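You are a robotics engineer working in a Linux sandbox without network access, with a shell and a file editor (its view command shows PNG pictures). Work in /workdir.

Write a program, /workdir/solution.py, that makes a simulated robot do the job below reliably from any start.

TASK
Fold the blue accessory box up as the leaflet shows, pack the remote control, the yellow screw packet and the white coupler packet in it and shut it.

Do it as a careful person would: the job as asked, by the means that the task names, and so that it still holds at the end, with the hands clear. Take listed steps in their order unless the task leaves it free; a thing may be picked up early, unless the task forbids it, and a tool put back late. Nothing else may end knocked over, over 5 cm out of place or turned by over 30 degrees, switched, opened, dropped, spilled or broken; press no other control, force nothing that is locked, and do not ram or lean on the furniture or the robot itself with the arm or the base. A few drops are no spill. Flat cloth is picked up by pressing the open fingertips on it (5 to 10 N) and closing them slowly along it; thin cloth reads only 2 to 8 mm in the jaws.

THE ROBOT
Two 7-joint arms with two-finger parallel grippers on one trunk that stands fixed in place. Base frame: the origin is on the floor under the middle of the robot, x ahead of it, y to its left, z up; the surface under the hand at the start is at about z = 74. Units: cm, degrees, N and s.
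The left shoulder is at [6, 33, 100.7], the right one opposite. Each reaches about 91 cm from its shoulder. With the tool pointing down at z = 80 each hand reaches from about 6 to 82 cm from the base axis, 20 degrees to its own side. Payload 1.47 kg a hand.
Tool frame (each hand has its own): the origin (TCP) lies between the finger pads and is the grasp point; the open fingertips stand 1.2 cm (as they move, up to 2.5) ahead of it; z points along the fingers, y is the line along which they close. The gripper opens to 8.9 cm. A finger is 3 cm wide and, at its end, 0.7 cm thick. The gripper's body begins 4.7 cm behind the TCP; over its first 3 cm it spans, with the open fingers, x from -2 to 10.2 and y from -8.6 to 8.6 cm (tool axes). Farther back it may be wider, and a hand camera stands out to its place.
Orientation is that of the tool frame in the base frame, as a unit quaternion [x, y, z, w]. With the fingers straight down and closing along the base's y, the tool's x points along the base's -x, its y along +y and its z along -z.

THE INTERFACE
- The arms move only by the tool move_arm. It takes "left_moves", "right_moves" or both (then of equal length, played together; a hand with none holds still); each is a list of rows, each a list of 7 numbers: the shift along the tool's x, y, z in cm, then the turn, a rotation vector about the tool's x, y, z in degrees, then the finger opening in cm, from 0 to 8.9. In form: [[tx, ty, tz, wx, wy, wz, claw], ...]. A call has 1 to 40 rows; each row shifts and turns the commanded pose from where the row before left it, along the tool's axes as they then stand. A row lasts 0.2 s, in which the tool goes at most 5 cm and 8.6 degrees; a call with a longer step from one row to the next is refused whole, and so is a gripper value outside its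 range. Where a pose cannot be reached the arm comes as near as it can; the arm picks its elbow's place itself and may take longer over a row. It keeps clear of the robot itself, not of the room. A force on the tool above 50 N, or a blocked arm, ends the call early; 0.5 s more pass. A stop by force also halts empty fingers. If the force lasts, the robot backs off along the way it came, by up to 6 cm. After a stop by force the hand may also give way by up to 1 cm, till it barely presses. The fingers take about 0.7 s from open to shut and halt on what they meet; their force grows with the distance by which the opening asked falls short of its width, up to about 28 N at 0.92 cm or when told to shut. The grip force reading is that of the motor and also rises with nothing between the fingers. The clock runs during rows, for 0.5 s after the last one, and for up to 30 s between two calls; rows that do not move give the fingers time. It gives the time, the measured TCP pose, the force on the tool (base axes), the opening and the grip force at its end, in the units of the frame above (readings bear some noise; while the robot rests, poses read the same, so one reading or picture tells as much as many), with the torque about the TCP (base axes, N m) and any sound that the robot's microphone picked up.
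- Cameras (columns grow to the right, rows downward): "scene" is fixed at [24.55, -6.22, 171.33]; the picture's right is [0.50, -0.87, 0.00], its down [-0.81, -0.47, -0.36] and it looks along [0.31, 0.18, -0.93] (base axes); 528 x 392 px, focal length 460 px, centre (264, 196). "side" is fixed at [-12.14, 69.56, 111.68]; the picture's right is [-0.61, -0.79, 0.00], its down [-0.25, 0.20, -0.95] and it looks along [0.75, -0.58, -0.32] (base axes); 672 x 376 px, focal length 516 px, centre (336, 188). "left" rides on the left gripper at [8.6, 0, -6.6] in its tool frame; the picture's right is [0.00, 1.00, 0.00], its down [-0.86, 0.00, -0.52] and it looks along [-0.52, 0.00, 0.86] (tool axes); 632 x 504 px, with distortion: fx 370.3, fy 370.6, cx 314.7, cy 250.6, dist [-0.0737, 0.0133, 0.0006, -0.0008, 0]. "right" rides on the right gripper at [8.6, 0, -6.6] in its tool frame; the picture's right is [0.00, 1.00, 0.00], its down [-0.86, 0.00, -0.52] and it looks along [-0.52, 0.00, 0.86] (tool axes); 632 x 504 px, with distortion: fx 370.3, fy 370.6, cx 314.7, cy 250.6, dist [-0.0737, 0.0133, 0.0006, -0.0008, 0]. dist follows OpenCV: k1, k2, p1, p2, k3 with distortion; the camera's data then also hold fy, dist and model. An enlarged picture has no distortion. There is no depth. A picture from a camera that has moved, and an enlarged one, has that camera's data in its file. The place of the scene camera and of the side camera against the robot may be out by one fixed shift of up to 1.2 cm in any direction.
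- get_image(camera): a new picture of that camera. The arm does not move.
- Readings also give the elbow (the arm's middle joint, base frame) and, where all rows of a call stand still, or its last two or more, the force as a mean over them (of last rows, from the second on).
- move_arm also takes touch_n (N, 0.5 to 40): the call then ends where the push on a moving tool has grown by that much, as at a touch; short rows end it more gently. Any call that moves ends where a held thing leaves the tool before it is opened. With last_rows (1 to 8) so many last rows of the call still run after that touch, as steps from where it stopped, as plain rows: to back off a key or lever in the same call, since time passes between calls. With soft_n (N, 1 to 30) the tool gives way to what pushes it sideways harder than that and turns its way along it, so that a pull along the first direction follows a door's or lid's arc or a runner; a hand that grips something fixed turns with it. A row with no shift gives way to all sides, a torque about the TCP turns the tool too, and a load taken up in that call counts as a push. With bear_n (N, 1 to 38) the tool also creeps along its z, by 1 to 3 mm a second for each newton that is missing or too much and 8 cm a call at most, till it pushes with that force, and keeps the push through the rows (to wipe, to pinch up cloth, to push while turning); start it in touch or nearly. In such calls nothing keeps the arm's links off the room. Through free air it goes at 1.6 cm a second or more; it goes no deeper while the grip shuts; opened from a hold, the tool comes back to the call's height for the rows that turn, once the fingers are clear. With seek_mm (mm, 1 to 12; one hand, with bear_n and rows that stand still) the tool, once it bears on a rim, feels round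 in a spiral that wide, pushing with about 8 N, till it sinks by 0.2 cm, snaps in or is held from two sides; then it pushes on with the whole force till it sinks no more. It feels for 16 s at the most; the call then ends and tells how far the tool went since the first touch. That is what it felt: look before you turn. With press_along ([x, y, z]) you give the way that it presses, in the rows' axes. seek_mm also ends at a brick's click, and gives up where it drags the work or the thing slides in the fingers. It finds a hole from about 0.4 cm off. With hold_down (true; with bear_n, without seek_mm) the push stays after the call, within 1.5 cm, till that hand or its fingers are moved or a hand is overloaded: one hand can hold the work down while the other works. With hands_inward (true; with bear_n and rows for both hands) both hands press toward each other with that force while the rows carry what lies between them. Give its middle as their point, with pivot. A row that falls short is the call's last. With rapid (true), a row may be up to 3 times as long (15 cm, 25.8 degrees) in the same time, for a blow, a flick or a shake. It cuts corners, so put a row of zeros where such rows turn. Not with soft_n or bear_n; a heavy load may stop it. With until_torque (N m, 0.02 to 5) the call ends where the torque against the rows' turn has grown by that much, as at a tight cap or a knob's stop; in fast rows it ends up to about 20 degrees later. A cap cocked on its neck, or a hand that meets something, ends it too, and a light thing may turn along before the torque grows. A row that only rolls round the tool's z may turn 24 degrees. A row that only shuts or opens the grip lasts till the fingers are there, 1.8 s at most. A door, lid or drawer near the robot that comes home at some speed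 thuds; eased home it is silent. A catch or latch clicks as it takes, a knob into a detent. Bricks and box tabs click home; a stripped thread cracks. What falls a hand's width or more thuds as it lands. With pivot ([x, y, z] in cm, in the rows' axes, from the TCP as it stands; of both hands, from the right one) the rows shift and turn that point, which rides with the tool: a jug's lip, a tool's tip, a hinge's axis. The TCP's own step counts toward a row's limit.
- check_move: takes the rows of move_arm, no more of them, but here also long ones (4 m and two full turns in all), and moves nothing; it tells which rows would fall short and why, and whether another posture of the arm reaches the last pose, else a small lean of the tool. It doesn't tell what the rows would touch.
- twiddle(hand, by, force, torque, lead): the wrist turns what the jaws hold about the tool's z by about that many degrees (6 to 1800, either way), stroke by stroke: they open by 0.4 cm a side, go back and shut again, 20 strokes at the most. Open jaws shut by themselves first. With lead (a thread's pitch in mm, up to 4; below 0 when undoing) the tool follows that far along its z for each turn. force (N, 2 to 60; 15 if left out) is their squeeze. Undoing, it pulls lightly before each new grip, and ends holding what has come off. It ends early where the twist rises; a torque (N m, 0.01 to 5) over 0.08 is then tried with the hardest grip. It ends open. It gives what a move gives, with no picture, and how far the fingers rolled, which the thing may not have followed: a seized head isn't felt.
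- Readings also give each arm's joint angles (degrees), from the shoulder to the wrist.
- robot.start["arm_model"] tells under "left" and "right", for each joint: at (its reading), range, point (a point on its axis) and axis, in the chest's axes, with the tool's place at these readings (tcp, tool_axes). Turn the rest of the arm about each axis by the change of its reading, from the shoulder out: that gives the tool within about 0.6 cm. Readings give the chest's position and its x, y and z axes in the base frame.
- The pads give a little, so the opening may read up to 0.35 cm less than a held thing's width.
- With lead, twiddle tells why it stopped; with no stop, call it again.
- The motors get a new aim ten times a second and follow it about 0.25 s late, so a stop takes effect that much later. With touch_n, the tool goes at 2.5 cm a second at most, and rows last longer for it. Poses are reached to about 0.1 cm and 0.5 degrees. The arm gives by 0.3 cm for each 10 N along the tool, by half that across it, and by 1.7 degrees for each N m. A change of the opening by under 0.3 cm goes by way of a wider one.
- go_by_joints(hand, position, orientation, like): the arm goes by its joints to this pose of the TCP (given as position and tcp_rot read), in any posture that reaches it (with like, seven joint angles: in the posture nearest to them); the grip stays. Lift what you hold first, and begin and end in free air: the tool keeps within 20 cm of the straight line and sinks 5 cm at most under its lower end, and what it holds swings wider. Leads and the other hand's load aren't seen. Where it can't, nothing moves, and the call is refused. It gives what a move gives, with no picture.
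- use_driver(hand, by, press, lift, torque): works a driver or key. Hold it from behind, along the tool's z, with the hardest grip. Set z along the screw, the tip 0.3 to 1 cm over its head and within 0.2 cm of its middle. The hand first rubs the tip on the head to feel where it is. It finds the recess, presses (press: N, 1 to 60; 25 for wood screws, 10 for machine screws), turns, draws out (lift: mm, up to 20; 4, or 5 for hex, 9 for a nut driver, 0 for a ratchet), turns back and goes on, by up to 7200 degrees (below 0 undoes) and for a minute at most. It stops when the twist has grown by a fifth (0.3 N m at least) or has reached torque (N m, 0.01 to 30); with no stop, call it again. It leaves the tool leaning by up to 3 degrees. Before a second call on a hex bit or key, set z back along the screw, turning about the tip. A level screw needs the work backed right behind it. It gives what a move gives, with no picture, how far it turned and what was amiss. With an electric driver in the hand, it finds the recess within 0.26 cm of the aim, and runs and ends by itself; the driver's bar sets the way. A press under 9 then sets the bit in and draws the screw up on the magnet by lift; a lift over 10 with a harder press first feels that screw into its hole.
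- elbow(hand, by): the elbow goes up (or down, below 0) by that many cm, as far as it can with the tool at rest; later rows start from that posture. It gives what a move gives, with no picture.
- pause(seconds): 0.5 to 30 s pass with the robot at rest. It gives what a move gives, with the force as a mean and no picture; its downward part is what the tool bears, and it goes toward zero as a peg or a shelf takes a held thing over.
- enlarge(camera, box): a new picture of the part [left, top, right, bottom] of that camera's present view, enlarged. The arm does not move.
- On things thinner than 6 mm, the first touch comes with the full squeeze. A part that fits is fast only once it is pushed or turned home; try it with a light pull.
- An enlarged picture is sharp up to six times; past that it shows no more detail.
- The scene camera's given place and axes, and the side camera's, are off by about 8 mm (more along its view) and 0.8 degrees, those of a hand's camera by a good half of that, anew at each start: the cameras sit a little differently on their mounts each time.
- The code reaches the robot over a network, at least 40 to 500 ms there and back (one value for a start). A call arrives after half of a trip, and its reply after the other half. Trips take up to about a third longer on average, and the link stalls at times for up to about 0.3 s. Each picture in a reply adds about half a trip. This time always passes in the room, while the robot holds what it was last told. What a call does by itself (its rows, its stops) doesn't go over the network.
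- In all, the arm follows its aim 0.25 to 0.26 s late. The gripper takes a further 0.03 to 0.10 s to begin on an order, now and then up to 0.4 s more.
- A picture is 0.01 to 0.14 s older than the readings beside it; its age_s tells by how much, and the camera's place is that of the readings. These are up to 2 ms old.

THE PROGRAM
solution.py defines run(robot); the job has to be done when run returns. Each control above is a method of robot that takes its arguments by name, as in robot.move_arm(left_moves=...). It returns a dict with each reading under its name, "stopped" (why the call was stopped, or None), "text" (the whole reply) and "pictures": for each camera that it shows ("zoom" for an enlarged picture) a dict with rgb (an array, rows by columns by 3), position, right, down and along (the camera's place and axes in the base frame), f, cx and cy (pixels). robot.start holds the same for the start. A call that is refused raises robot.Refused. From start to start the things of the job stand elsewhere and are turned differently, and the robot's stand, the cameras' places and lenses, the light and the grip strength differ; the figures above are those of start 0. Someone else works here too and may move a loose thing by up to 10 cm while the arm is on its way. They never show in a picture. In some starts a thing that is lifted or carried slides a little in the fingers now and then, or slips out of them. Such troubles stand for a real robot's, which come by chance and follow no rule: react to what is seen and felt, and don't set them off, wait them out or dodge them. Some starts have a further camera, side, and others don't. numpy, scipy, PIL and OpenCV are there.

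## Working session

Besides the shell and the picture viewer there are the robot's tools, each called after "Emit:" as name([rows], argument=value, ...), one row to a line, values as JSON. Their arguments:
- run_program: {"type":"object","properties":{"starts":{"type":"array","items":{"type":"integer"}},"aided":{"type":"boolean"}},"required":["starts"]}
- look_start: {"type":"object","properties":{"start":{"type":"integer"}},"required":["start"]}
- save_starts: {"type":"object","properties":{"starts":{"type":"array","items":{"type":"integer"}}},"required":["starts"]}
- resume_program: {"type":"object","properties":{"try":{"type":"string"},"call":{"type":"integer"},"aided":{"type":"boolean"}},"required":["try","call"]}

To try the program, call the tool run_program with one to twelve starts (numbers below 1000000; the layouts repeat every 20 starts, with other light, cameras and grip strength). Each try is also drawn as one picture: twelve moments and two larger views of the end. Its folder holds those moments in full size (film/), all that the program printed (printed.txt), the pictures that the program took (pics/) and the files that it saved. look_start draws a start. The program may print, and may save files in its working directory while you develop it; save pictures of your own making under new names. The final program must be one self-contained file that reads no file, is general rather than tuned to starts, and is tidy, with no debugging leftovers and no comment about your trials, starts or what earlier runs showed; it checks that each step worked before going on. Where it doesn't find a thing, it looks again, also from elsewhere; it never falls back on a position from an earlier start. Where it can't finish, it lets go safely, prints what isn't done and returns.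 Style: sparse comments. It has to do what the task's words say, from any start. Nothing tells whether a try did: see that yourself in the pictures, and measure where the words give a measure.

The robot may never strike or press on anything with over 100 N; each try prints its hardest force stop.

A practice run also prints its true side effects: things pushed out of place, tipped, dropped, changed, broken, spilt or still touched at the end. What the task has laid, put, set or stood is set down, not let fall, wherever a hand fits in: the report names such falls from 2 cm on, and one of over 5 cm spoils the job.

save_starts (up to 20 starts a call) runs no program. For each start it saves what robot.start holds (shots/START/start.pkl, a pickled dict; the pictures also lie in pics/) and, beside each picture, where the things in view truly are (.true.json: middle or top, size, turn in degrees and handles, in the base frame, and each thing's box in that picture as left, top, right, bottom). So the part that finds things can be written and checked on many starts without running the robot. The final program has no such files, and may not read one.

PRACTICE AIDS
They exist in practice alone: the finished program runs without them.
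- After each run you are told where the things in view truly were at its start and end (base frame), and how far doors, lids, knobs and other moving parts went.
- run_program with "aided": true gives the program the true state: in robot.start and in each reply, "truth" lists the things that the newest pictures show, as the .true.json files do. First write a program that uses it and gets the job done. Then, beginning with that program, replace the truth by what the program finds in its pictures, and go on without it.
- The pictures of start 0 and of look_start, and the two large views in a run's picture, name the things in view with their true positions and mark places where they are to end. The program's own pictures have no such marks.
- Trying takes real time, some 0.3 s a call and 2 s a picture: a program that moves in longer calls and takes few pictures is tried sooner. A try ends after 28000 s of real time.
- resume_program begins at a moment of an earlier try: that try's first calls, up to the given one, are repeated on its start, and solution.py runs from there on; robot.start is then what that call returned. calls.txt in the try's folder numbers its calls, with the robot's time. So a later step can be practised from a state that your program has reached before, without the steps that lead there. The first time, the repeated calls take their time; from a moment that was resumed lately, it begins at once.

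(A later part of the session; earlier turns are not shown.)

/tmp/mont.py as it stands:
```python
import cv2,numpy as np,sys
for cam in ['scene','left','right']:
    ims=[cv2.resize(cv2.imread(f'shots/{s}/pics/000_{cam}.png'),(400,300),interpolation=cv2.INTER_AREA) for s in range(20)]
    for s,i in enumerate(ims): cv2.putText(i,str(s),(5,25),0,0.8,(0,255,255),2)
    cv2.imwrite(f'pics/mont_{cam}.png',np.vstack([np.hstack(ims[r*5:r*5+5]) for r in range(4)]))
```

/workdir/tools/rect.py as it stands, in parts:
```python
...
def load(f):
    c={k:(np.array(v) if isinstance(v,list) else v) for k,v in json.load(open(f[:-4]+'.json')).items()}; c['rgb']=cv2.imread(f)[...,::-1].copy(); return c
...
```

View /workdir/pics/m.png

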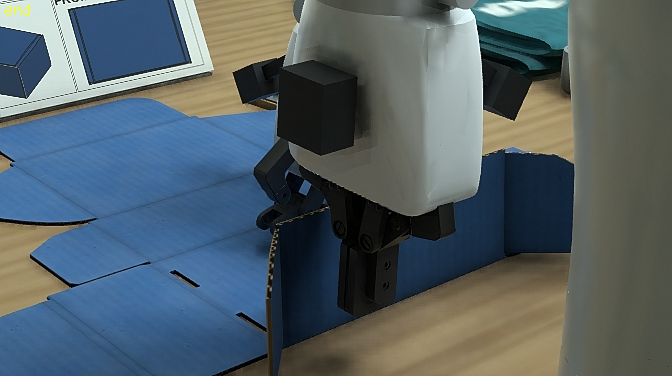

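```bash
cd /workdir && ls && cat lib.py && cat solution.py
```

```text
__pycache__
lib.py
pics
runs
shots
solution.py
start0
tools
import numpy as np, cv2, pickle
from scipy.spatial.transform import Rotation as Rot
np.set_printoptions(precision=2, suppress=True, linewidth=200)
def rot(axis, deg):
    a=np.asarray(axis,float); return Rot.from_rotvec(a/np.linalg.norm(a)*np.radians(deg)).as_matrix()
X,Y,Z=np.eye(3)
DOWN=np.diag([-1.,1,-1])
class Bot:
    def __init__(s,robot):
        s.r=robot; s.last=robot.start; s.p={}; s.R={}; s.g={}
        for h in('left','right'):
            s.sync(h); s.g[h]=float(np.clip(s.last[h+'_finger_gap'],0,8.9))
            if s.g[h]<0.1: s.g[h]=0
        s.o=np.zeros(3); s.B=np.eye(3); s.n=0; s.cams=dict(robot.start.get('pictures',{}))
    def sync(s,h):
        s.p[h]=np.array(s.last[h+'_position'],float); s.R[h]=Rot.from_quat(s.last[h+'_tcp_rot']).as_matrix()
    def frame(s,o,yaw): s.o=np.array(o,float); s.B=rot(Z,yaw)
    def pose(s,h): return s.B.T@(s.p[h]-s.o), s.B.T@s.R[h]
    def meas(s,h): return s.B.T@(np.array(s.last[h+'_position'])-s.o), s.B.T@Rot.from_quat(s.last[h+'_tcp_rot']).as_matrix()
    def force(s,h): return s.B.T@np.array(s.last.get(h+'_mean force',s.last[h+'_ft_force']))
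    def go(s,left=None,right=None,v=3.0,w=8.0,hold=0,**kw):
        W={h:(x if isinstance(x,list) else [x]) for h,x in(('left',left),('right',right)) if x is not None}
        n=max(len(x) for x in W.values()); rows={h:[] for h in W}
        for i in range(n):
            T={}; k=1
            for h,x in W.items():
                t=x[min(i,len(x)-1)]
                p=s.p[h] if t[0] is None else s.o+s.B@np.array(t[0],float)
                R=s.R[h] if len(t)<2 or t[1] is None else s.B@t[1]
                g=s.g[h] if len(t)<3 or t[2] is None else t[2]
                rv=Rot.from_matrix(s.R[h].T@R).as_rotvec(degrees=True)
                T[h]=(p,rv,g); k=max(k,int(np.ceil(np.linalg.norm(p-s.p[h])/v-1e-6)),int(np.ceil(np.linalg.norm(rv)/w-1e-6)))
            for h,(p,rv,g) in T.items():
                d=(p-s.p[h])/k; g0=s.g[h]
                for j in range(k):
                    rows[h].append([*map(float,s.R[h].T@d),*map(float,rv/k),float(g0+(g-g0)*(j+1)/k)])
                    s.R[h]=s.R[h]@Rot.from_rotvec(rv/k,degrees=True).as_matrix()
                s.p[h]=p; s.g[h]=g
        for h in W: rows[h]+=[[0,0,0,0,0,0,float(s.g[h])]]*hold
        N=len(next(iter(rows.values())))
        for a in range(0,N,40):
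            s.last=s.r.move_arm(**{h+'_moves':r[a:a+40] for h,r in rows.items()},**kw); s.n+=1
            extra=[l for l in s.last['text'].split('\n') if not l.startswith(('stops so far','t:','left_','right_','chest','left joints','right joints'))]
            if extra: print('   >>',s.n,' '.join(extra).replace('the force on the tool changed by as much as was asked; the commanded pose now lies on the row\'s line, as far along as the tool got','touch'))
            if s.last['stopped']:
                for h in W: s.sync(h)
                break
        return s.last
    def show(s,tag='',hs='lr'):
        o=f'{tag} n={s.n}'
        for h in[x for x in('left','right') if x[0] in hs]:
            p,R=s.meas(h); pc,Rc=s.pose(h)
            o+=f' | {h[0]} p{p} e{p-pc} a{np.degrees(Rot.from_matrix(Rc.T@R).magnitude()):.1f} F{s.force(h).round(1)} g{s.last[h+"_finger_gap"]}'
        print(o)
    def ang(s,keys=None,tag='',cam='scene'):
        s.pic(cam); a=angles(s.tr)
        if keys: a=' '.join(x for x in a.replace(', ',',').split() if x.split('=')[0] in keys.split() or (x[:3]=='box' and 'box' in keys))
        print('   ',tag,a)
    def snap(s,name,cam,box=None):
        c=s.pic(cam,box); cv2.imwrite(name+'.png',c['rgb'][...,::-1]); return c
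    def zoom(s,name,cam,P,r):
        c=s.cams.get(cam) or s.pic(cam); s.cams[cam]=c; q=project(c,s.o+s.B@np.array(P,float)); k=c['f']*r/np.linalg.norm(s.o+s.B@np.array(P,float)-c['position']); H,W=c['rgb'].shape[:2]
        return s.snap(name,cam,[max(0,q[0]-k*W/H),max(0,q[1]-k),min(W,q[0]+k*W/H),min(H,q[1]+k)])
    def pic(s,cam,box=None):
        s.n+=1
        r=s.r.get_image(camera=cam) if box is None else s.r.enlarge(camera=cam,box=[int(x) for x in box])
        s.tr=r.get('truth'); return r['pictures'][cam if box is None else 'zoom']
def boxframe(tr):
    T={t['name']:t for t in tr}; b=T['blue accessory box']; return [*b['centre'][:2],74.0], b['yaw']+90
def angles(tr):
    if not tr: return None
    o=[]
    for t in tr:
        if 'now' in t: o.append(''.join(w[0] for w in t['name'][19:].split())+'=%.0f'%t['now'])
        elif t['name']=='blue accessory box': o.append(f"box{t['centre']} {t['yaw']} tilt{t['tilt']}")
    return ' '.join(o)
def project(c,P):
    d=np.asarray(P,float)-c['position']; z=d@c['along']; x=d@c['right']/z; y=d@c['down']/z
    if 'dist' in c:
        k1,k2,p1,p2,k3=c['dist']; r=x*x+y*y; q=1+r*(k1+r*(k2+r*k3))
        x,y=x*q+2*p1*x*y+p2*(r+2*x*x),y*q+p1*(r+2*y*y)+2*p2*x*y
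    return np.stack([c['cx']+c['f']*x,c['cy']+c.get('fy',c['f'])*y],-1)
def ori(z,x):
    z=np.array(z,float); z/=np.linalg.norm(z); x=np.array(x,float); x=x-z*(x@z); x/=np.linalg.norm(x); return np.column_stack([x,np.cross(z,x),z])
def tipz(g):
    th=np.linspace(0,0.85,50); gap=2*(3.5+3.5465*np.cos(th)-4.2039*np.sin(th)-2.6003)
    return float(np.interp(-g,-gap,1.2+3.5465*np.sin(th)+4.2039*(np.cos(th)-1)))
def sd(a): return np.sin(np.radians(a))
def cd(a): return np.cos(np.radians(a))
def at(P,R,g=0,x=0,y=0,z=0):
    "tool pose that puts the fingertip point (x,y,tip+z) at P"
    return (np.array(P,float)-R@np.array([x,y,tipz(g)+z]),R,g)
def tip(b,h,x=0,y=0,meas=False):
    p,R=b.meas(h) if meas else b.pose(h); return p+R@[x,y,tipz(b.g[h])]
def hold(b,h,P,R,g,f=25,lift=0.3):
    b.go(**{h:at([P[0],P[1],0.3+lift+0.3],R,g)},hold=1)
    b.go(**{h:(None,)},hold=8,bear_n=f,hold_down=True,press_along=[float(x) for x in R.T@-Z])
def reframe(b,cam='scene'):
    b.pic(cam); b.frame(*boxframe(b.tr))
def A(b,key,cam='scene'):
    b.pic(cam)
    for t in b.tr:
        if 'now' in t and ''.join(w[0] for w in t['name'][19:].split())==key: return t['now']
def fl(v): return [float(x) for x in v]
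import sys; sys.path.insert(0,'/workdir')
from lib import *
def run(robot):
    b=Bot(robot); reframe(b)
    R=ori([0,-sd(15),-cd(15)],-Y); g=0; R=ori(-Z,-Y)
    yy=0.7*np.sign(R[0,1])
    def P(a,r,t=-0.15): return at([-6.15-r*cd(a)+t*sd(a),7,0.15+r*sd(a)+t*cd(a)],R,g,y=yy)
    def cyc(a,wait=0):
        b.go(left=[P(x,5.0) for x in np.linspace(50,a,12)],hold=8); F=b.force('left'); x=A(b,'fw')
        if wait: robot.pause(seconds=wait)
        b.go(left=[P(x,5.0) for x in np.linspace(a,50,12)]); print(a,'peak',x,'F',F,'wait',wait,'rest',A(b,'fw'))
    b.go(left=P(20,5.0))
    cyc(125); cyc(125); cyc(125,30); cyc(145); cyc(155); cyc(165); cyc(172); cyc(177)
    b.zoom('end','side',[0,0,4],12)
    reframe(b)
    b.go(left=[at([-13,7,12],R),at([0,14,12],R),at([0,14,1],R)],hold=2)
    b.go(left=(None,),hold=8,bear_n=6); b.show('press','l')
    for i in range(3): b.go(left=(b.pose('left')[0]+[0,0.7,0],),v=0.2,bear_n=6); b.show('slide card','l')
    b.go(left=(b.pose('left')[0]+[0,0,3],),hold=2); b.sync('left'); b.go(left=at([0,29,1],R),hold=2)
    b.go(left=(None,),hold=8,bear_n=6); b.show('press','l')
    for i in range(3): b.go(left=(b.pose('left')[0]+[0,0.7,0],),v=0.2,bear_n=6); b.show('slide table','l')
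```

View /workdir/start0/pics/000_scene.png

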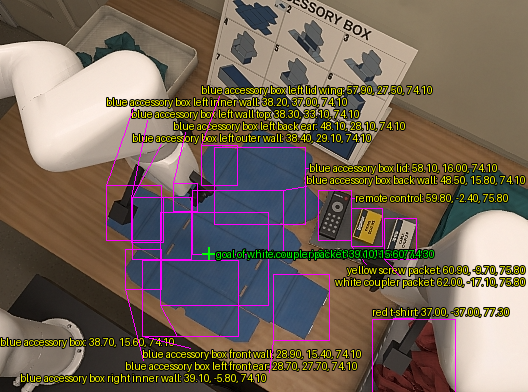

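```bash
cd /workdir && ls pics runs runs/011_start0 shots/0/pics && python3 -c "
import json
t=json.load(open('shots/0/pics/000_scene.true.json'))
for x in (t if isinstance(t,list) else t.get('things',t)): print(x)
"; cat tools/mont.py tools/rect.py; cat runs/011_start0/calls.txt | head -30
```

```text
pics:
m.png
mont_left.png
mont_right.png
mont_scene.png

runs:
002_start0
003_start4
004_start0
005_start0
006_start0
007_start0
008_start0
009_start0
010_start0
011_start0
012_start0

runs/011_start0:
a60.png
calls.txt
film
film.png
pics
printed.txt
solution.py

shots/0/pics:
000_left.json
000_left.png
000_left.true.json
000_right.json
000_right.png
000_right.true.json
000_scene.json
000_scene.png
000_scene.true.json
000_side.json
000_side.png
000_side.true.json
{'name': 'blue accessory box', 'centre': [38.7, 15.6, 74.1], 'size': [19.6, 12.3, 0.3], 'yaw': -89.0, 'tilt': 0, 'foot_top_z': [74.0, 74.3], 'box': [160, 212, 268, 305]}
{'name': 'remote control', 'centre': [59.8, -2.4, 75.8], 'size': [4.0, 11.0, 1.6], 'yaw': -82.0, 'tilt': 0, 'foot_top_z': [75.0, 76.6], 'box': [318, 190, 351, 240]}
{'name': 'blue accessory box inside', 'top': [39.1, 15.6, 74.3], 'size': [15.2, 9.6], 'yaw': -89.0}
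{'name': 'yellow screw packet', 'centre': [60.9, -9.7, 75.8], 'size': [4.6, 7.0, 1.6], 'yaw': -82.0, 'tilt': 0, 'foot_top_z': [75.0, 76.6], 'box': [351, 208, 382, 246]}
{'name': 'white coupler packet', 'centre': [62.0, -17.1, 75.8], 'size': [4.2, 8.4, 1.7], 'yaw': -82.0, 'tilt': 0, 'foot_top_z': [75.0, 76.7], 'box': [384, 218, 416, 259]}
{'name': 'blue accessory box left outer wall', 'centre': [38.4, 29.1, 74.1], 'moves': 'turns', 'axis': [1.0, 0.02, 0.0], 'pivot': [38.5, 25.5, 74.1], 'now': 0.0, 'shut_open': [90.0, 0.0], 'box': [132, 197, 191, 259]}
{'name': 'blue accessory box back wall', 'centre': [48.5, 15.8, 74.1], 'moves': 'turns', 'axis': [0.02, -1.0, 0.0], 'pivot': [44.8, 15.7, 74.1], 'now': -0.0, 'shut_open': [90.0, 0.0], 'box': [192, 190, 283, 254]}
{'name': 'blue accessory box left back ear', 'centre': [48.1, 28.1, 74.1], 'handles': [[47.6, 30.3, 74.1]], 'moves': 'turns', 'axis': [1.0, 0.02, 0.0], 'pivot': [48.3, 25.3, 74.1], 'now': 0.0, 'shut_open': [90.0, 0.0], 'box': [173, 183, 197, 211]}
{'name': 'blue accessory box left wall top', 'centre': [38.3, 33.1, 74.1], 'moves': 'turns', 'axis': [1.0, 0.02, 0.0], 'pivot': [38.3, 32.7, 74.1], 'now': 0.0, 'shut_open': [90.0, 0.0], 'box': [131, 197, 163, 242]}
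{'name': 'blue accessory box front wall', 'centre': [28.9, 15.4, 74.1], 'moves': 'turns', 'axis': [-0.02, 1.0, 0.0], 'pivot': [32.5, 15.5, 74.1], 'now': 0.0, 'shut_open': [90.0, 0.0], 'box': [142, 260, 238, 336]}
{'name': 'blue accessory box left front ear', 'centre': [28.7, 27.7, 74.1], 'handles': [[29.1, 29.9, 74.1]], 'moves': 'turns', 'axis': [1.0, 0.02, 0.0], 'pivot': [28.6, 24.9, 74.1], 'now': -0.0, 'shut_open': [90.0, 0.0], 'box': [125, 249, 161, 289]}
{'name': 'blue accessory box left inner wall', 'centre': [38.2, 37.0, 74.1], 'handles': [[38.2, 39.9, 74.1]], 'moves': 'turns', 'axis': [1.0, 0.02, 0.0], 'pivot': [38.3, 33.4, 74.1], 'now': 0.0, 'shut_open': [90.0, 0.0], 'box': [106, 185, 161, 240]}
{'name': 'blue accessory box lid', 'centre': [58.1, 16.0, 74.1], 'moves': 'turns', 'axis': [0.02, -1.0, 0.0], 'pivot': [52.1, 15.9, 74.1], 'now': -0.0, 'shut_open': [90.0, 0.0], 'box': [214, 147, 305, 224]}
{'name': 'blue accessory box right inner wall', 'centre': [39.1, -5.8, 74.1], 'handles': [[39.2, -8.6, 74.1]], 'moves': 'turns', 'axis': [-1.0, -0.02, 0.0], 'pivot': [39.0, -2.2, 74.1], 'now': 0.0, 'shut_open': [90.0, 0.0], 'box': [273, 274, 329, 340]}
{'name': 'blue accessory box left lid wing', 'centre': [57.9, 27.5, 74.1], 'handles': [[59.0, 30.3, 74.1]], 'moves': 'turns', 'axis': [1.0, 0.02, 0.0], 'pivot': [57.8, 24.7, 74.1], 'now': 0.0, 'shut_open': [90.0, 0.0], 'box': [201, 145, 237, 185]}
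{'name': 'red t-shirt', 'centre': [37.0, -37.0, 77.3], 'corners': [[29.9, -45.4, 76.9], [47.4, -45.8, 77.0], [50.9, -29.6, 75.3], [26.6, -26.0, 76.0]], 'top_z': 83.3, 'box': [372, 319, 455, 392]}
import cv2,numpy as np,sys
# usage: mont.py out cols width files...
out,cols,w=sys.argv[1],int(sys.argv[2]),int(sys.argv[3])
import os
if os.path.exists(out): os.remove(out)
ims=[]
for f in sys.argv[4:]:
    i=cv2.imread(f); h=int(i.shape[0]*w/i.shape[1]); i=cv2.resize(i,(w,h),interpolation=cv2.INTER_AREA if w<i.shape[1] else cv2.INTER_CUBIC)
    cv2.putText(i,f.split('/')[-1][:-4],(3,14),0,0.5,(0,255,255),1); ims.append(i)
H=max(i.shape[0] for i in ims)
ims=[np.pad(i,((0,H-i.shape[0]),(0,0),(0,0))) for i in ims]
while len(ims)%cols: ims.append(np.zeros_like(ims[0]))
cv2.imwrite(out,np.vstack([np.hstack(ims[r:r+cols]) for r in range(0,len(ims),cols)]))
import sys,json; sys.path.insert(0,'/workdir')
from lib import *
def load(f):
    c={k:(np.array(v) if isinstance(v,list) else v) for k,v in json.load(open(f[:-4]+'.json')).items()}; c['rgb']=cv2.imread(f)[...,::-1].copy(); return c
def rect(c,o,yaw,u0,u1,v0,v1,s,z=74.3):
    U,V=np.meshgrid(np.arange(u1,u0,-1/s),np.arange(v1,v0,-1/s),indexing='ij')
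    P=np.stack([U,V,0*U],-1)@rot(Z,yaw).T+[o[0],o[1],z]
    m=project(c,P).astype(np.float32)
    im=cv2.remap(c['rgb'][...,::-1],m[...,0],m[...,1],cv2.INTER_CUBIC)
    for u in range(int(np.ceil(u0)),int(u1)+1):
        for v in range(int(np.ceil(v0)),int(v1)+1):
            cv2.circle(im,(int(round((v1-v)*s)),int(round((u1-u)*s))),2 if u%5==0 and v%5==0 else 1,(0,255,255),-1)
            if u%5==0 and v%5==0: cv2.putText(im,f'{u},{v}',(int((v1-v)*s)+3,int((u1-u)*s)-3),0,0.4,(255,255,255))
    return im
if __name__=='__main__':
    d='runs/003_start4/pics/'
    a=rect(load(d+'009_left.png'),[35.6,15],0,-15,9,-2,27,36)
    b=rect(load(d+'017_left.png'),[35.6,15],0,5,34,-2,17,36)
    a=np.pad(a,((0,b.shape[0]-a.shape[0]),(0,0),(0,0)))
    cv2.imwrite('pics/m.png',np.hstack([a,b]))
1 3.5 s move_arm
2 6.7 s move_arm
3 8.3 s move_arm
4 10.8 s move_arm
5 10.9 s get_image
6 13.8 s move_arm
7 16.1 s move_arm
8 17.3 s move_arm
9 19.4 s move_arm
10 21.0 s move_arm
11 21.1 s get_image
12 22.8 s move_arm
13 23.0 s get_image
14 24.7 s move_arm
15 24.8 s get_image
16 25.0 s enlarge
17 26.6 s move_arm
18 26.7 s get_image
19 26.9 s get_image
20 28.4 s move_arm
21 30.6 s move_arm
22 31.8 s move_arm
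23 33.9 s move_arm
24 35.5 s move_arm
25 35.6 s get_image
26 37.3 s move_arm
27 37.5 s get_image
28 39.2 s move_arm
29 39.3 s get_image
30 41.0 s move_arm
```

```bash
cd /workdir && ls runs/002_start0/pics runs/003_start4/pics && cat runs/011_start0/solution.py && cat runs/011_start0/printed.txt | head -80
```

```text
runs/002_start0/pics:
000_left.json
000_left.png
000_right.json
000_right.png
000_scene.json
000_scene.png
000_side.json
000_side.png
001_zoom.json
001_zoom.png
002_zoom.json
002_zoom.png
003_zoom.json
003_zoom.png
004_zoom.json
004_zoom.png
005_zoom.json
005_zoom.png
006_zoom.json
006_zoom.png
008_zoom.json
008_zoom.png

runs/003_start4/pics:
000_left.json
000_left.png
000_right.json
000_right.png
000_scene.json
000_scene.png
000_side.json
000_side.png
002_left.json
002_left.png
004_left.json
004_left.png
005_zoom.json
005_zoom.png
006_zoom.json
006_zoom.png
009_left.json
009_left.png
010_zoom.json
010_zoom.png
011_zoom.json
011_zoom.png
013_left.json
013_left.png
014_zoom.json
014_zoom.png
015_zoom.json
015_zoom.png
017_left.json
017_left.png
018_zoom.json
018_zoom.png
019_zoom.json
019_zoom.png
import sys; sys.path.insert(0,'/workdir')
from lib import *
def run(robot):
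    b=Bot(robot); b.frame(*boxframe(robot.start['truth']))
    RH=ori(-Z,X); R=ori(-Z,-Y)
    b.go(right=at([4,-30,25],ori(-Z,Y),7),left=at([-15,5,25],R))
    b.go(right=at([4,-4.5,12],RH,7))
    hold(b,'right',[4,-4.5],RH,7,28); 
    def P(a,r,t=0): return at([-6.15-r*cd(a)+t*sd(a),3,0.15+r*sd(a)+t*cd(a)],R,g,y=yy)
    for g,tilt,f in((8.9,2.5,7),(0,0,13)):
        reframe(b)
        R=ori([sd(tilt),0,-cd(tilt)],-Y)
        yy=(0.7 if g==0 else -g/2)*np.sign(R[0,1])
        b.go(left=at([-14,3,1.5],R,g,y=yy),hold=2)
        b.go(left=at([-14,3,-0.08],R,g,y=yy),v=0.3,hold=2); b.show('down','l')
        kw=dict(bear_n=f,press_along=fl(R.T@X))
        b.go(left=P(0,7.2,-0.2),v=0.3); b.go(left=(None,),hold=6,**kw); b.show('push')
        for a in (5,10,15,20,30,40,50):
            b.go(left=[P(a,7.2,-0.2)],v=0.4,hold=3,**kw); x=A(b,'fw'); F=-b.force('left'); b.show(f'a{a} fw={x} M={7.25*(F[0]*sd(x)+F[2]*cd(x)):.1f}','l')
            if x<a-6: break
        b.sync('left')
        b.zoom('a60','side',[-8,4,4],10)
        b.go(left=(b.pose('left')[0]+[-3,0,1],),hold=2); b.sync('left'); x=A(b,'fw'); print('released',x)
        if x>8: break
    else: return
    robot.pause(seconds=10); b.ang('fw',tag='10s')
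    b.go(left=(b.pose('left')[0]+[0,0,6],))
    g=0; R=ori(-Z,-Y); yy=0.7*np.sign(R[0,1]); b.go(left=at([-15,3,10],R,0,y=yy))
    for a in (70,90,110,130):
        b.go(left=at([-15,3,2],R,0,y=yy))
        b.go(left=[at([-14,3,0.5],R,0,y=yy)]+[P(x,6.0,-0.15) for x in np.arange(10,a+1,10)],hold=8); b.show(f'b{a}','l'); b.ang('fw box')
        b.go(left=[P(x,6.0,-0.15) for x in np.arange(a,9,-10)]); b.ang('fw',tag='released')
    robot.pause(seconds=10); b.ang('fw',tag='10s')
    robot.pause(seconds=30); b.ang('fw',tag='40s')
down n=7 | l p[-9.62  3.    1.42] e[-0.01 -0.    0.11] a0.2 F[0.2 0.3 2. ] g8.89
push n=9 | l p[-8.84  3.1   1.39] e[0.12 0.1  0.05] a0.8 F[-5.6  1.7  2.5] g8.89 | r p[ 4.16 -4.32  1.96] e[ 0.26  0.28 -0.78] a0.6 F[-6.5 -5.9 27.8] g7.44
a5 fw=4.0 M=9.3 n=11 | l p[-8.7   3.15  1.9 ] e[ 0.25  0.15 -0.07] a0.8 F[-5.8  2.3 -0.9] g8.87
a10 fw=8.5 M=15.0 n=13 | l p[-8.59  3.18  2.5 ] e[ 0.3   0.18 -0.1 ] a0.8 F[-6.5  3.3 -1.1] g8.87
a15 fw=-0.0 M=2.7 n=15 | l p[-7.73  3.02  3.33] e[1.03 0.02 0.12] a0.2 F[-0.8  0.1 -0.4] g8.87
released -0.0
down n=21 | l p[-14.73   3.     2.44] e[-0.03 -0.    0.08] a0.1 F[-0.8  0.2  3.3] g0.03
push n=23 | l p[-13.77   3.02   2.41] e[0.28 0.02 0.02] a0.7 F[-10.7  -1.6   7.8] g0.03 | r p[ 4.15 -4.51  1.93] e[ 0.56  0.28 -0.81] a0.9 F[-3.1 -5.  26.9] g7.48
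a5 fw=1.4 M=4.8 n=25 | l p[-13.48   3.23   2.63] e[ 0.56  0.23 -0.38] a1.0 F[-8.9  1.  -0.4] g0.03
a10 fw=5.8 M=9.8 n=27 | l p[-13.29   3.31   3.19] e[ 0.68  0.31 -0.45] a1.1 F[-11.4   2.5  -0.2] g0.03
a15 fw=10.6 M=16.5 n=29 | l p[-13.11   3.32   3.79] e[ 0.74  0.32 -0.47] a1.3 F[-13.2   3.3   0.2] g0.03
a20 fw=15.3 M=25.3 n=31 | l p[-12.97   3.34   4.36] e[ 0.71  0.34 -0.5 ] a1.3 F[-12.7   3.1  -0.1] g0.03
a30 fw=25.9 M=26.0 n=33 | l p[-12.43   3.27   5.64] e[ 0.75  0.27 -0.37] a1.3 F[-11.8   3.9   1.8] g0.03
a40 fw=36.8 M=24.2 n=35 | l p[-11.72   3.19   6.83] e[ 0.78  0.19 -0.23] a0.9 F[-10.6   3.8   3.8] g0.03
a50 fw=48.1 M=24.7 n=37 | l p[-10.73   3.18   7.9 ] e[ 0.91  0.18 -0.07] a0.8 F[-10.2   5.    6.2] g0.03
released 20.0
    10s fw=20
b70 n=45 | l p[-9.17  3.12  8.15] e[-0.12  0.12 -0.02] a0.3 F[-2.9 -0.6 -1. ] g0.03
     box[39.8,16.3,74.1] fw=71
    released fw=36
b90 n=50 | l p[-6.98  3.06  8.7 ] e[0.02 0.06 0.11] a0.2 F[-2.4 -0.9 -1. ] g0.03
     box[39.8,16.3,74.1] fw=89
    released fw=46
b110 n=55 | l p[-5.    3.06  8.27] e[-0.06  0.06 -0.  ] a0.2 F[-2.  -0.2  0.8] g0.03
     box[39.8,16.3,74.1] fw=105
    released fw=56
b130 n=60 | l p[-3.14  3.    7.46] e[-0.03 -0.    0.18] a0.1 F[-1.1  0.4  2. ] g0.03
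     box[39.8,16.3,74.1] fw=123
    released fw=67
    10s fw=67
    40s fw=67
```

```bash
cd /workdir && python3 tools/mont.py pics/m.png 3 520 runs/002_start0/pics/00[1-6]_zoom.png
```

```text
(no output)
```

View /workdir/pics/m.png

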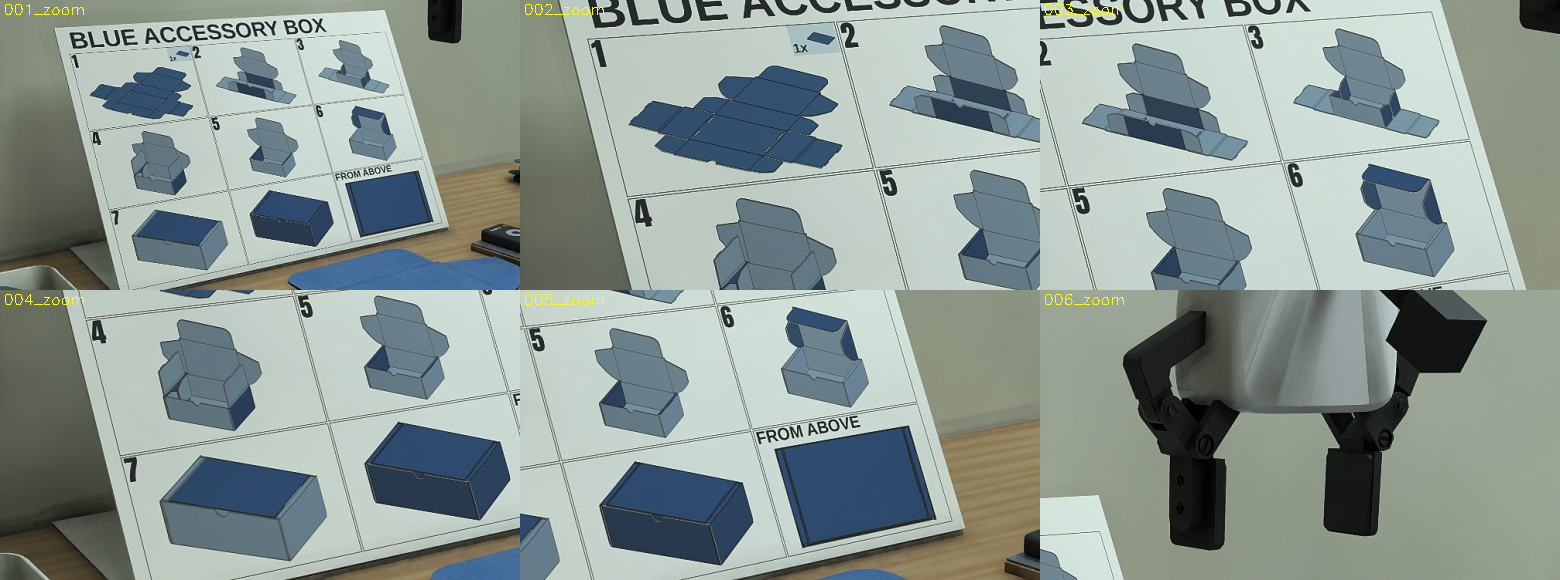

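```bash
cd /workdir
cat > main.py <<'E'
import numpy as np
from scipy.spatial.transform import Rotation as Rot

X, Y, Z = np.eye(3)
HAND = {1: 'left', -1: 'right'}


def sin(a): return np.sin(np.radians(a))
def cos(a): return np.cos(np.radians(a))
def unit(a): return np.asarray(a, float) / np.linalg.norm(a)
def rot(axis, deg): return Rot.from_rotvec(unit(axis) * deg, degrees=True).as_matrix()


def tip_reach(gap):
    a = np.linspace(0, 0.85, 50)
    gaps = 2 * (0.8997 + 3.5465 * np.cos(a) - 4.2039 * np.sin(a))
    return float(np.interp(-gap, -gaps, 1.2 + 3.5465 * np.sin(a) + 4.2039 * (np.cos(a) - 1)))


def tool_axes(az, lean):
    down = np.array([[cos(az), sin(az), 0], [sin(az), -cos(az), 0], [0, 0, -1]])
    return Rot.from_rotvec([-lean[1], lean[0], 0], degrees=True).as_matrix() @ down


def tool_angles(R, side):
    up = -R[:, 2]
    lean = up[:2] / max(np.hypot(*up[:2]), 1e-9) * np.degrees(np.arctan2(np.hypot(*up[:2]), up[2]))
    x = Rot.from_rotvec([lean[1], -lean[0], 0], degrees=True).apply(R[:, 0])
    mid = 320 if side > 0 else 40
    return (np.degrees(np.arctan2(x[1], x[0])) - mid + 180) % 360 + mid - 180, lean


def pose(point, az, lean=(0, 0), gap=0.0, toward=None, by=0.0):
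    """Fingertip centre, azimuth of the camera, lean and opening. With toward, the place of the
    fingertips that lies by that much along the closing line goes to the point."""
    p = np.array(point, float)
    if toward is not None:
        y = tool_axes(az, lean)[:, 1]
        p -= y * by * np.sign(y @ toward)
    return np.array([*p, az, *lean, gap], float)


def moved(q, du=0.0, dv=0.0, dz=0.0, z=None, gap=None):
    q = q + [du, dv, dz, 0, 0, 0, 0]
    q[2] = q[2] if z is None else z
    q[6] = q[6] if gap is None else gap
    return q


def drawn_back(q, by, gap=None):
    return moved(q, *(-by * tool_axes(q[3], q[4:6])[:, 2]), gap=gap)


def mirror(az, side):
    return az if side > 0 else 360 - az


class Arms:
    def __init__(self, robot):
        self.robot, self.last = robot, robot.start
        self.origin, self.axes = np.array([0, 0, 74.0]), np.eye(3)
        self.p, self.R, self.gap, self.adrift = {}, {}, {}, {}
        for s in HAND:
            self.sync(s)
            gap = self.opening(s)
            self.gap[s] = min(gap, 8.9) if gap > 0.1 else 0.0

    def sync(self, s):
        self.p[s] = np.array(self.last[HAND[s] + '_position'], float)
        self.R[s] = Rot.from_quat(self.last[HAND[s] + '_tcp_rot']).as_matrix()
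        self.adrift[s] = False

    def opening(self, s):
        return self.last[HAND[s] + '_finger_gap']

    def force(self, s):
        return self.axes.T @ self.last.get(HAND[s] + '_mean force', self.last[HAND[s] + '_ft_force'])

    def at(self, s, measured=False):
        p, R, gap = self.p[s], self.R[s], self.gap[s]
        if measured:
            p, gap = self.last[HAND[s] + '_position'], self.opening(s)
            R = Rot.from_quat(self.last[HAND[s] + '_tcp_rot']).as_matrix()
        az, lean = tool_angles(self.axes.T @ R, s)
        return pose(self.axes.T @ (p + R[:, 2] * tip_reach(gap) - self.origin), az, lean, gap)

    def tcp(self, q):
        R = self.axes @ tool_axes(q[3], q[4:6])
        return self.origin + self.axes @ q[:3] - R[:, 2] * tip_reach(q[6]), R

    def go(self, paths, step=3.5, turn=8.0, rest=0, **options):
        paths = {s: np.vstack([self.at(s), *np.atleast_2d(path)]) for s, path in paths.items()}
        track = {s: [] for s in paths}
        for i in range(1, max(map(len, paths.values()))):
            legs = {s: (path[min(i - 1, len(path) - 1)], path[min(i, len(path) - 1)]) for s, path in paths.items()}
            n = 1
            for a, b in legs.values():
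                n = max(n, np.linalg.norm((b - a)[:3]) / step, (abs(b[3] - a[3]) + np.linalg.norm((b - a)[4:6])) / turn)
            n = int(np.ceil(n - 1e-6))
            for s, (a, b) in legs.items():
                for k in range(1, n + 1):
                    q = a + (b - a) * k / n
                    if abs(b[6] - a[6]) < 0.31 * n:
                        q[6] = a[6] + np.clip(b[6] - a[6], -0.31 * k, 0.31 * k)
                    track[s].append(q)
        for s in track:
            track[s] += track[s][-1:] * rest
        for first in range(0, len(next(iter(track.values()))), 40):
            moves = {HAND[s] + '_moves': [self.row(s, q) for q in t[first:first + 40]] for s, t in track.items()}
            self.last = self.robot.move_arm(**moves, **options)
            if self.last['stopped'] or 'bear_n' in options:
                for s in track:
                    self.sync(s)
                    self.adrift[s] = True
            if self.last['stopped']:
                return False
        return True

    def row(self, s, q):
        p, R = self.tcp(q)
        row = [*(self.R[s].T @ (p - self.p[s])), *Rot.from_matrix(self.R[s].T @ R).as_rotvec(degrees=True), q[6]]
        self.p[s], self.R[s], self.gap[s] = p, R, q[6]
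        return [round(float(x), 5) for x in row]

    def free(self, paths, **options):
        """A move that ends in free air, where the commanded pose can be read off again."""
        done = self.go(paths, rest=1, **options)
        for s in paths:
            if self.adrift[s]:
                self.sync(s)
        return done

    def bear(self, s, force, along, path=None, rows=6, **options):
        along = self.R[s].T @ self.axes @ unit(along)
        return self.go({s: self.at(s) if path is None else path}, rest=rows, bear_n=force,
                       press_along=[float(x) for x in along], **options)


CARD, FINGER = 0.3, 0.7
HALF_U, HALF_V = 6.15, 9.83
FRONT_H, BACK_H, LID, FLAP, SIDE_H, RIM, INNER = 7.25, 7.3, 11.95, 6.6, 7.31, 0.66, 7.05


class Job(Arms):
    def note(self, *a): pass

    def hold_down(self, s, u, v, az, gap, force=28):
        q = pose([u, v, 0.9], az, gap=gap)
        self.free({s: [moved(q, z=max(10, self.at(s)[2])), moved(q, z=3), q]})
        self.bear(s, force, -Z, rows=7, hold_down=True)

    def lift_off(self, s, z=12):
        self.free({s: moved(self.at(s), z=z)})

    def pry(self, s, hinge, axis, edge, along, force, top):
        """Lifts a flat panel by the friction of the shut fingers on its edge."""
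        inward = unit(np.cross(along, Z))
        inward *= np.sign(inward @ np.subtract(hinge, edge))

        def on_edge(a, lag):
            R = rot(axis, a)
            x = R @ unit(along)
            z = unit(x * x[2] - Z)
            az, lean = tool_angles(np.column_stack([x, np.cross(z, x), z]), s)
            return pose(hinge + R @ np.subtract(edge, hinge) + z * lag, az, lean, 0, inward, FINGER)

        start = moved(on_edge(0, 0), *(-0.9 * inward), z=0.6)
        self.free({s: [moved(start, z=max(8, self.at(s)[2])), moved(start, z=3), start]})
        self.bear(s, 3, -Z, rows=5)
        self.note('table', s)
        self.bear(s, force, inward, moved(self.at(s), *(0.5 * inward), dz=-0.08), rows=4, step=0.3)
        self.note('edge', s)
        shift = self.at(s) - on_edge(0, 0.15)
        shift[2:] = 0
        self.bear(s, force, inward, [on_edge(a, 0.2 + max(a - 28, 0) * 0.04) + shift for a in np.arange(3, top + 1, 3)], rows=0)
        self.note('pried', s)
        return shift[:3]

    def front_wall(self):
        self.free({1: pose([-15, 3, 18], 270), -1: pose([4.2, 3, 18], 0, gap=8)})
        self.hold_down(-1, 4.2, 3, 0, 8)
        hinge = np.array([-HALF_U, 3, 0.15])
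        shift = self.pry(1, hinge, Y, hinge - FRONT_H * X, -Y, 13, 45)

        def push(a, r=5.5):
            p = hinge + shift + rot(Y, a) @ [-r, 0, -0.15]
            return pose(p, 270, (-np.interp(a, [60, 135], [0, 35]), 0), 0, X, FINGER)
        self.go({1: [push(a) for a in (75, 90, 105, 120, 130, 137)]}, step=1, rest=2)
        self.note('front over', 1)
        self.free({1: [push(a) for a in (120, 105, 90, 70)] + [moved(push(70), du=-2, z=14)]})
        self.lift_off(-1)

    def back_wall(self):
        hinge = np.array([HALF_U, 11.3, 0.15])
        self.free({1: [moved(self.at(1), dv=18, z=16), pose([25, 12, 12], 290)], -1: [moved(self.at(-1), z=16), pose([-0.8, 2, 14], -90, gap=2)]})
        self.hold_down(-1, -0.8, 2, -90, 2)
        self.pry(1, hinge, -Y, [23.85, 11.3, 0.15], [0.345, -0.939, 0], 5, 45)

        def push(a, r=16.0):
            p = hinge + rot(-Y, a) @ [r, 0, -0.15]
            return pose(p, 270, (np.interp(a, [90, 120], [12, 0]), 0), 0, -X, FINGER)
        self.go({1: [push(a) for a in (55, 65, 75)]}, step=1.5, rest=1)
        self.note('back 75', 1)
        self.free({1: [push(a) for a in (60, 45, 30)] + [moved(push(30), du=3)]})
        self.lift_off(-1)
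        self.note('back rest', 1)
        self.locate()
        self.hold_down(-1, 0, -21, -90, 8.5)
        self.go({1: [push(a) for a in (30, 40, 50, 60, 75, 90, 105, 120, 130, 140)]}, step=1.5, rest=2)
        self.note('back over', 1)
        self.free({1: [push(a) for a in (125, 110, 95, 80, 68)] + [moved(push(68), dv=14)]})
        self.note('back done', 1)
E
cat > dev.py <<'E'
import sys, cv2; sys.path.insert(0,'/workdir')
from main import *
import main
np.set_printoptions(precision=2, suppress=True, linewidth=200)
def project(c,P):
    d=np.asarray(P,float)-c['position']; z=d@c['along']; return np.array([c['cx']+c['f']*(d@c['right'])/z,c['cy']+c['f']*(d@c['down'])/z])
class Spy:
    def __init__(s,r): s.r=r; s.start=r.start; s.n=0; s.Refused=r.Refused
    def __getattr__(s,k):
        f=getattr(s.r,k)
        def g(**kw):
            s.n+=1; o=f(**kw)
            if k in('move_arm','go_by_joints','elbow'):
                e=[l for l in o['text'].split('\n') if not l.startswith(('stops so far','t:','left_','right_','chest','left joints','right joints'))]
                if e: print('   >>',s.n,' '.join(e)[:260])
            return o
        return g
def key(n): return ''.join(w[0] for w in n[19:].split())
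class Dev(Job):
    cams={}
    def __init__(s,robot,n0=0):
        r=Spy(robot); r.n=n0; super().__init__(r)
    def truth(s,cam='scene'):
        r=s.robot.get_image(camera=cam); s.cams[cam]=r['pictures'][cam]; s.tr={t['name']:t for t in r.get('truth') or []}; return s.tr
    def locate(s,*a,**k):
        b=s.truth().get('blue accessory box') or s.truth('side').get('blue accessory box')
        s.origin=np.array([*b['centre'][:2],74.0]); s.axes=rot(Z,b['yaw']+90)
    def ang(s,cam='scene'):
        T=s.truth(cam); o=' '.join(f"{key(n)}={t['now']:.0f}" for n,t in T.items() if 'now' in t and abs(t['now'])>1.5)
        b=T.get('blue accessory box')
        if b: o+=f" box{(s.axes.T@(b['centre']-s.origin)).round(1)} y{b['yaw']+90-np.degrees(np.arctan2(s.axes[1,0],s.axes[0,0])):.0f} t{b['tilt']}"
        return o
    def note(s,tag,h=None,look=True):
        o=f'[{s.robot.n}] {tag}:'
        for k in ([h] if h else HAND): o+=f' {HAND[k][0]}{s.at(k,True)[:3]} F{s.force(k).round(1)} g{s.opening(k):.1f}'
        print(o, s.ang() if look else '')
    def zoom(s,name,cam,P=(0,0,5),r=14):
        if cam not in s.cams: s.truth(cam)
        c=s.cams[cam]; P=s.origin+s.axes@np.array(P,float); q=project(c,P); k=c['f']*r/np.linalg.norm(P-c['position']); H,W=c['rgb'].shape[:2]
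        z=s.robot.enlarge(camera=cam,box=[int(x) for x in(max(0,q[0]-k*W/H),max(0,q[1]-k),min(W,q[0]+k*W/H),min(H,q[1]+k))])
        cv2.imwrite(name+'.png',z['pictures']['zoom']['rgb'][...,::-1])
    def snap(s,name,cam):
        s.truth(cam); cv2.imwrite(name+'.png',s.cams[cam]['rgb'][...,::-1])
E
cat > solution.py <<'E'
import sys; sys.path.insert(0,'/workdir')
from dev import *
def run(robot):
    j=Dev(robot); j.locate(); j.front_wall(); j.note('front done',1); j.locate(); j.back_wall(); j.zoom('end','side',r=18)
E
```

```text
(no output)
```

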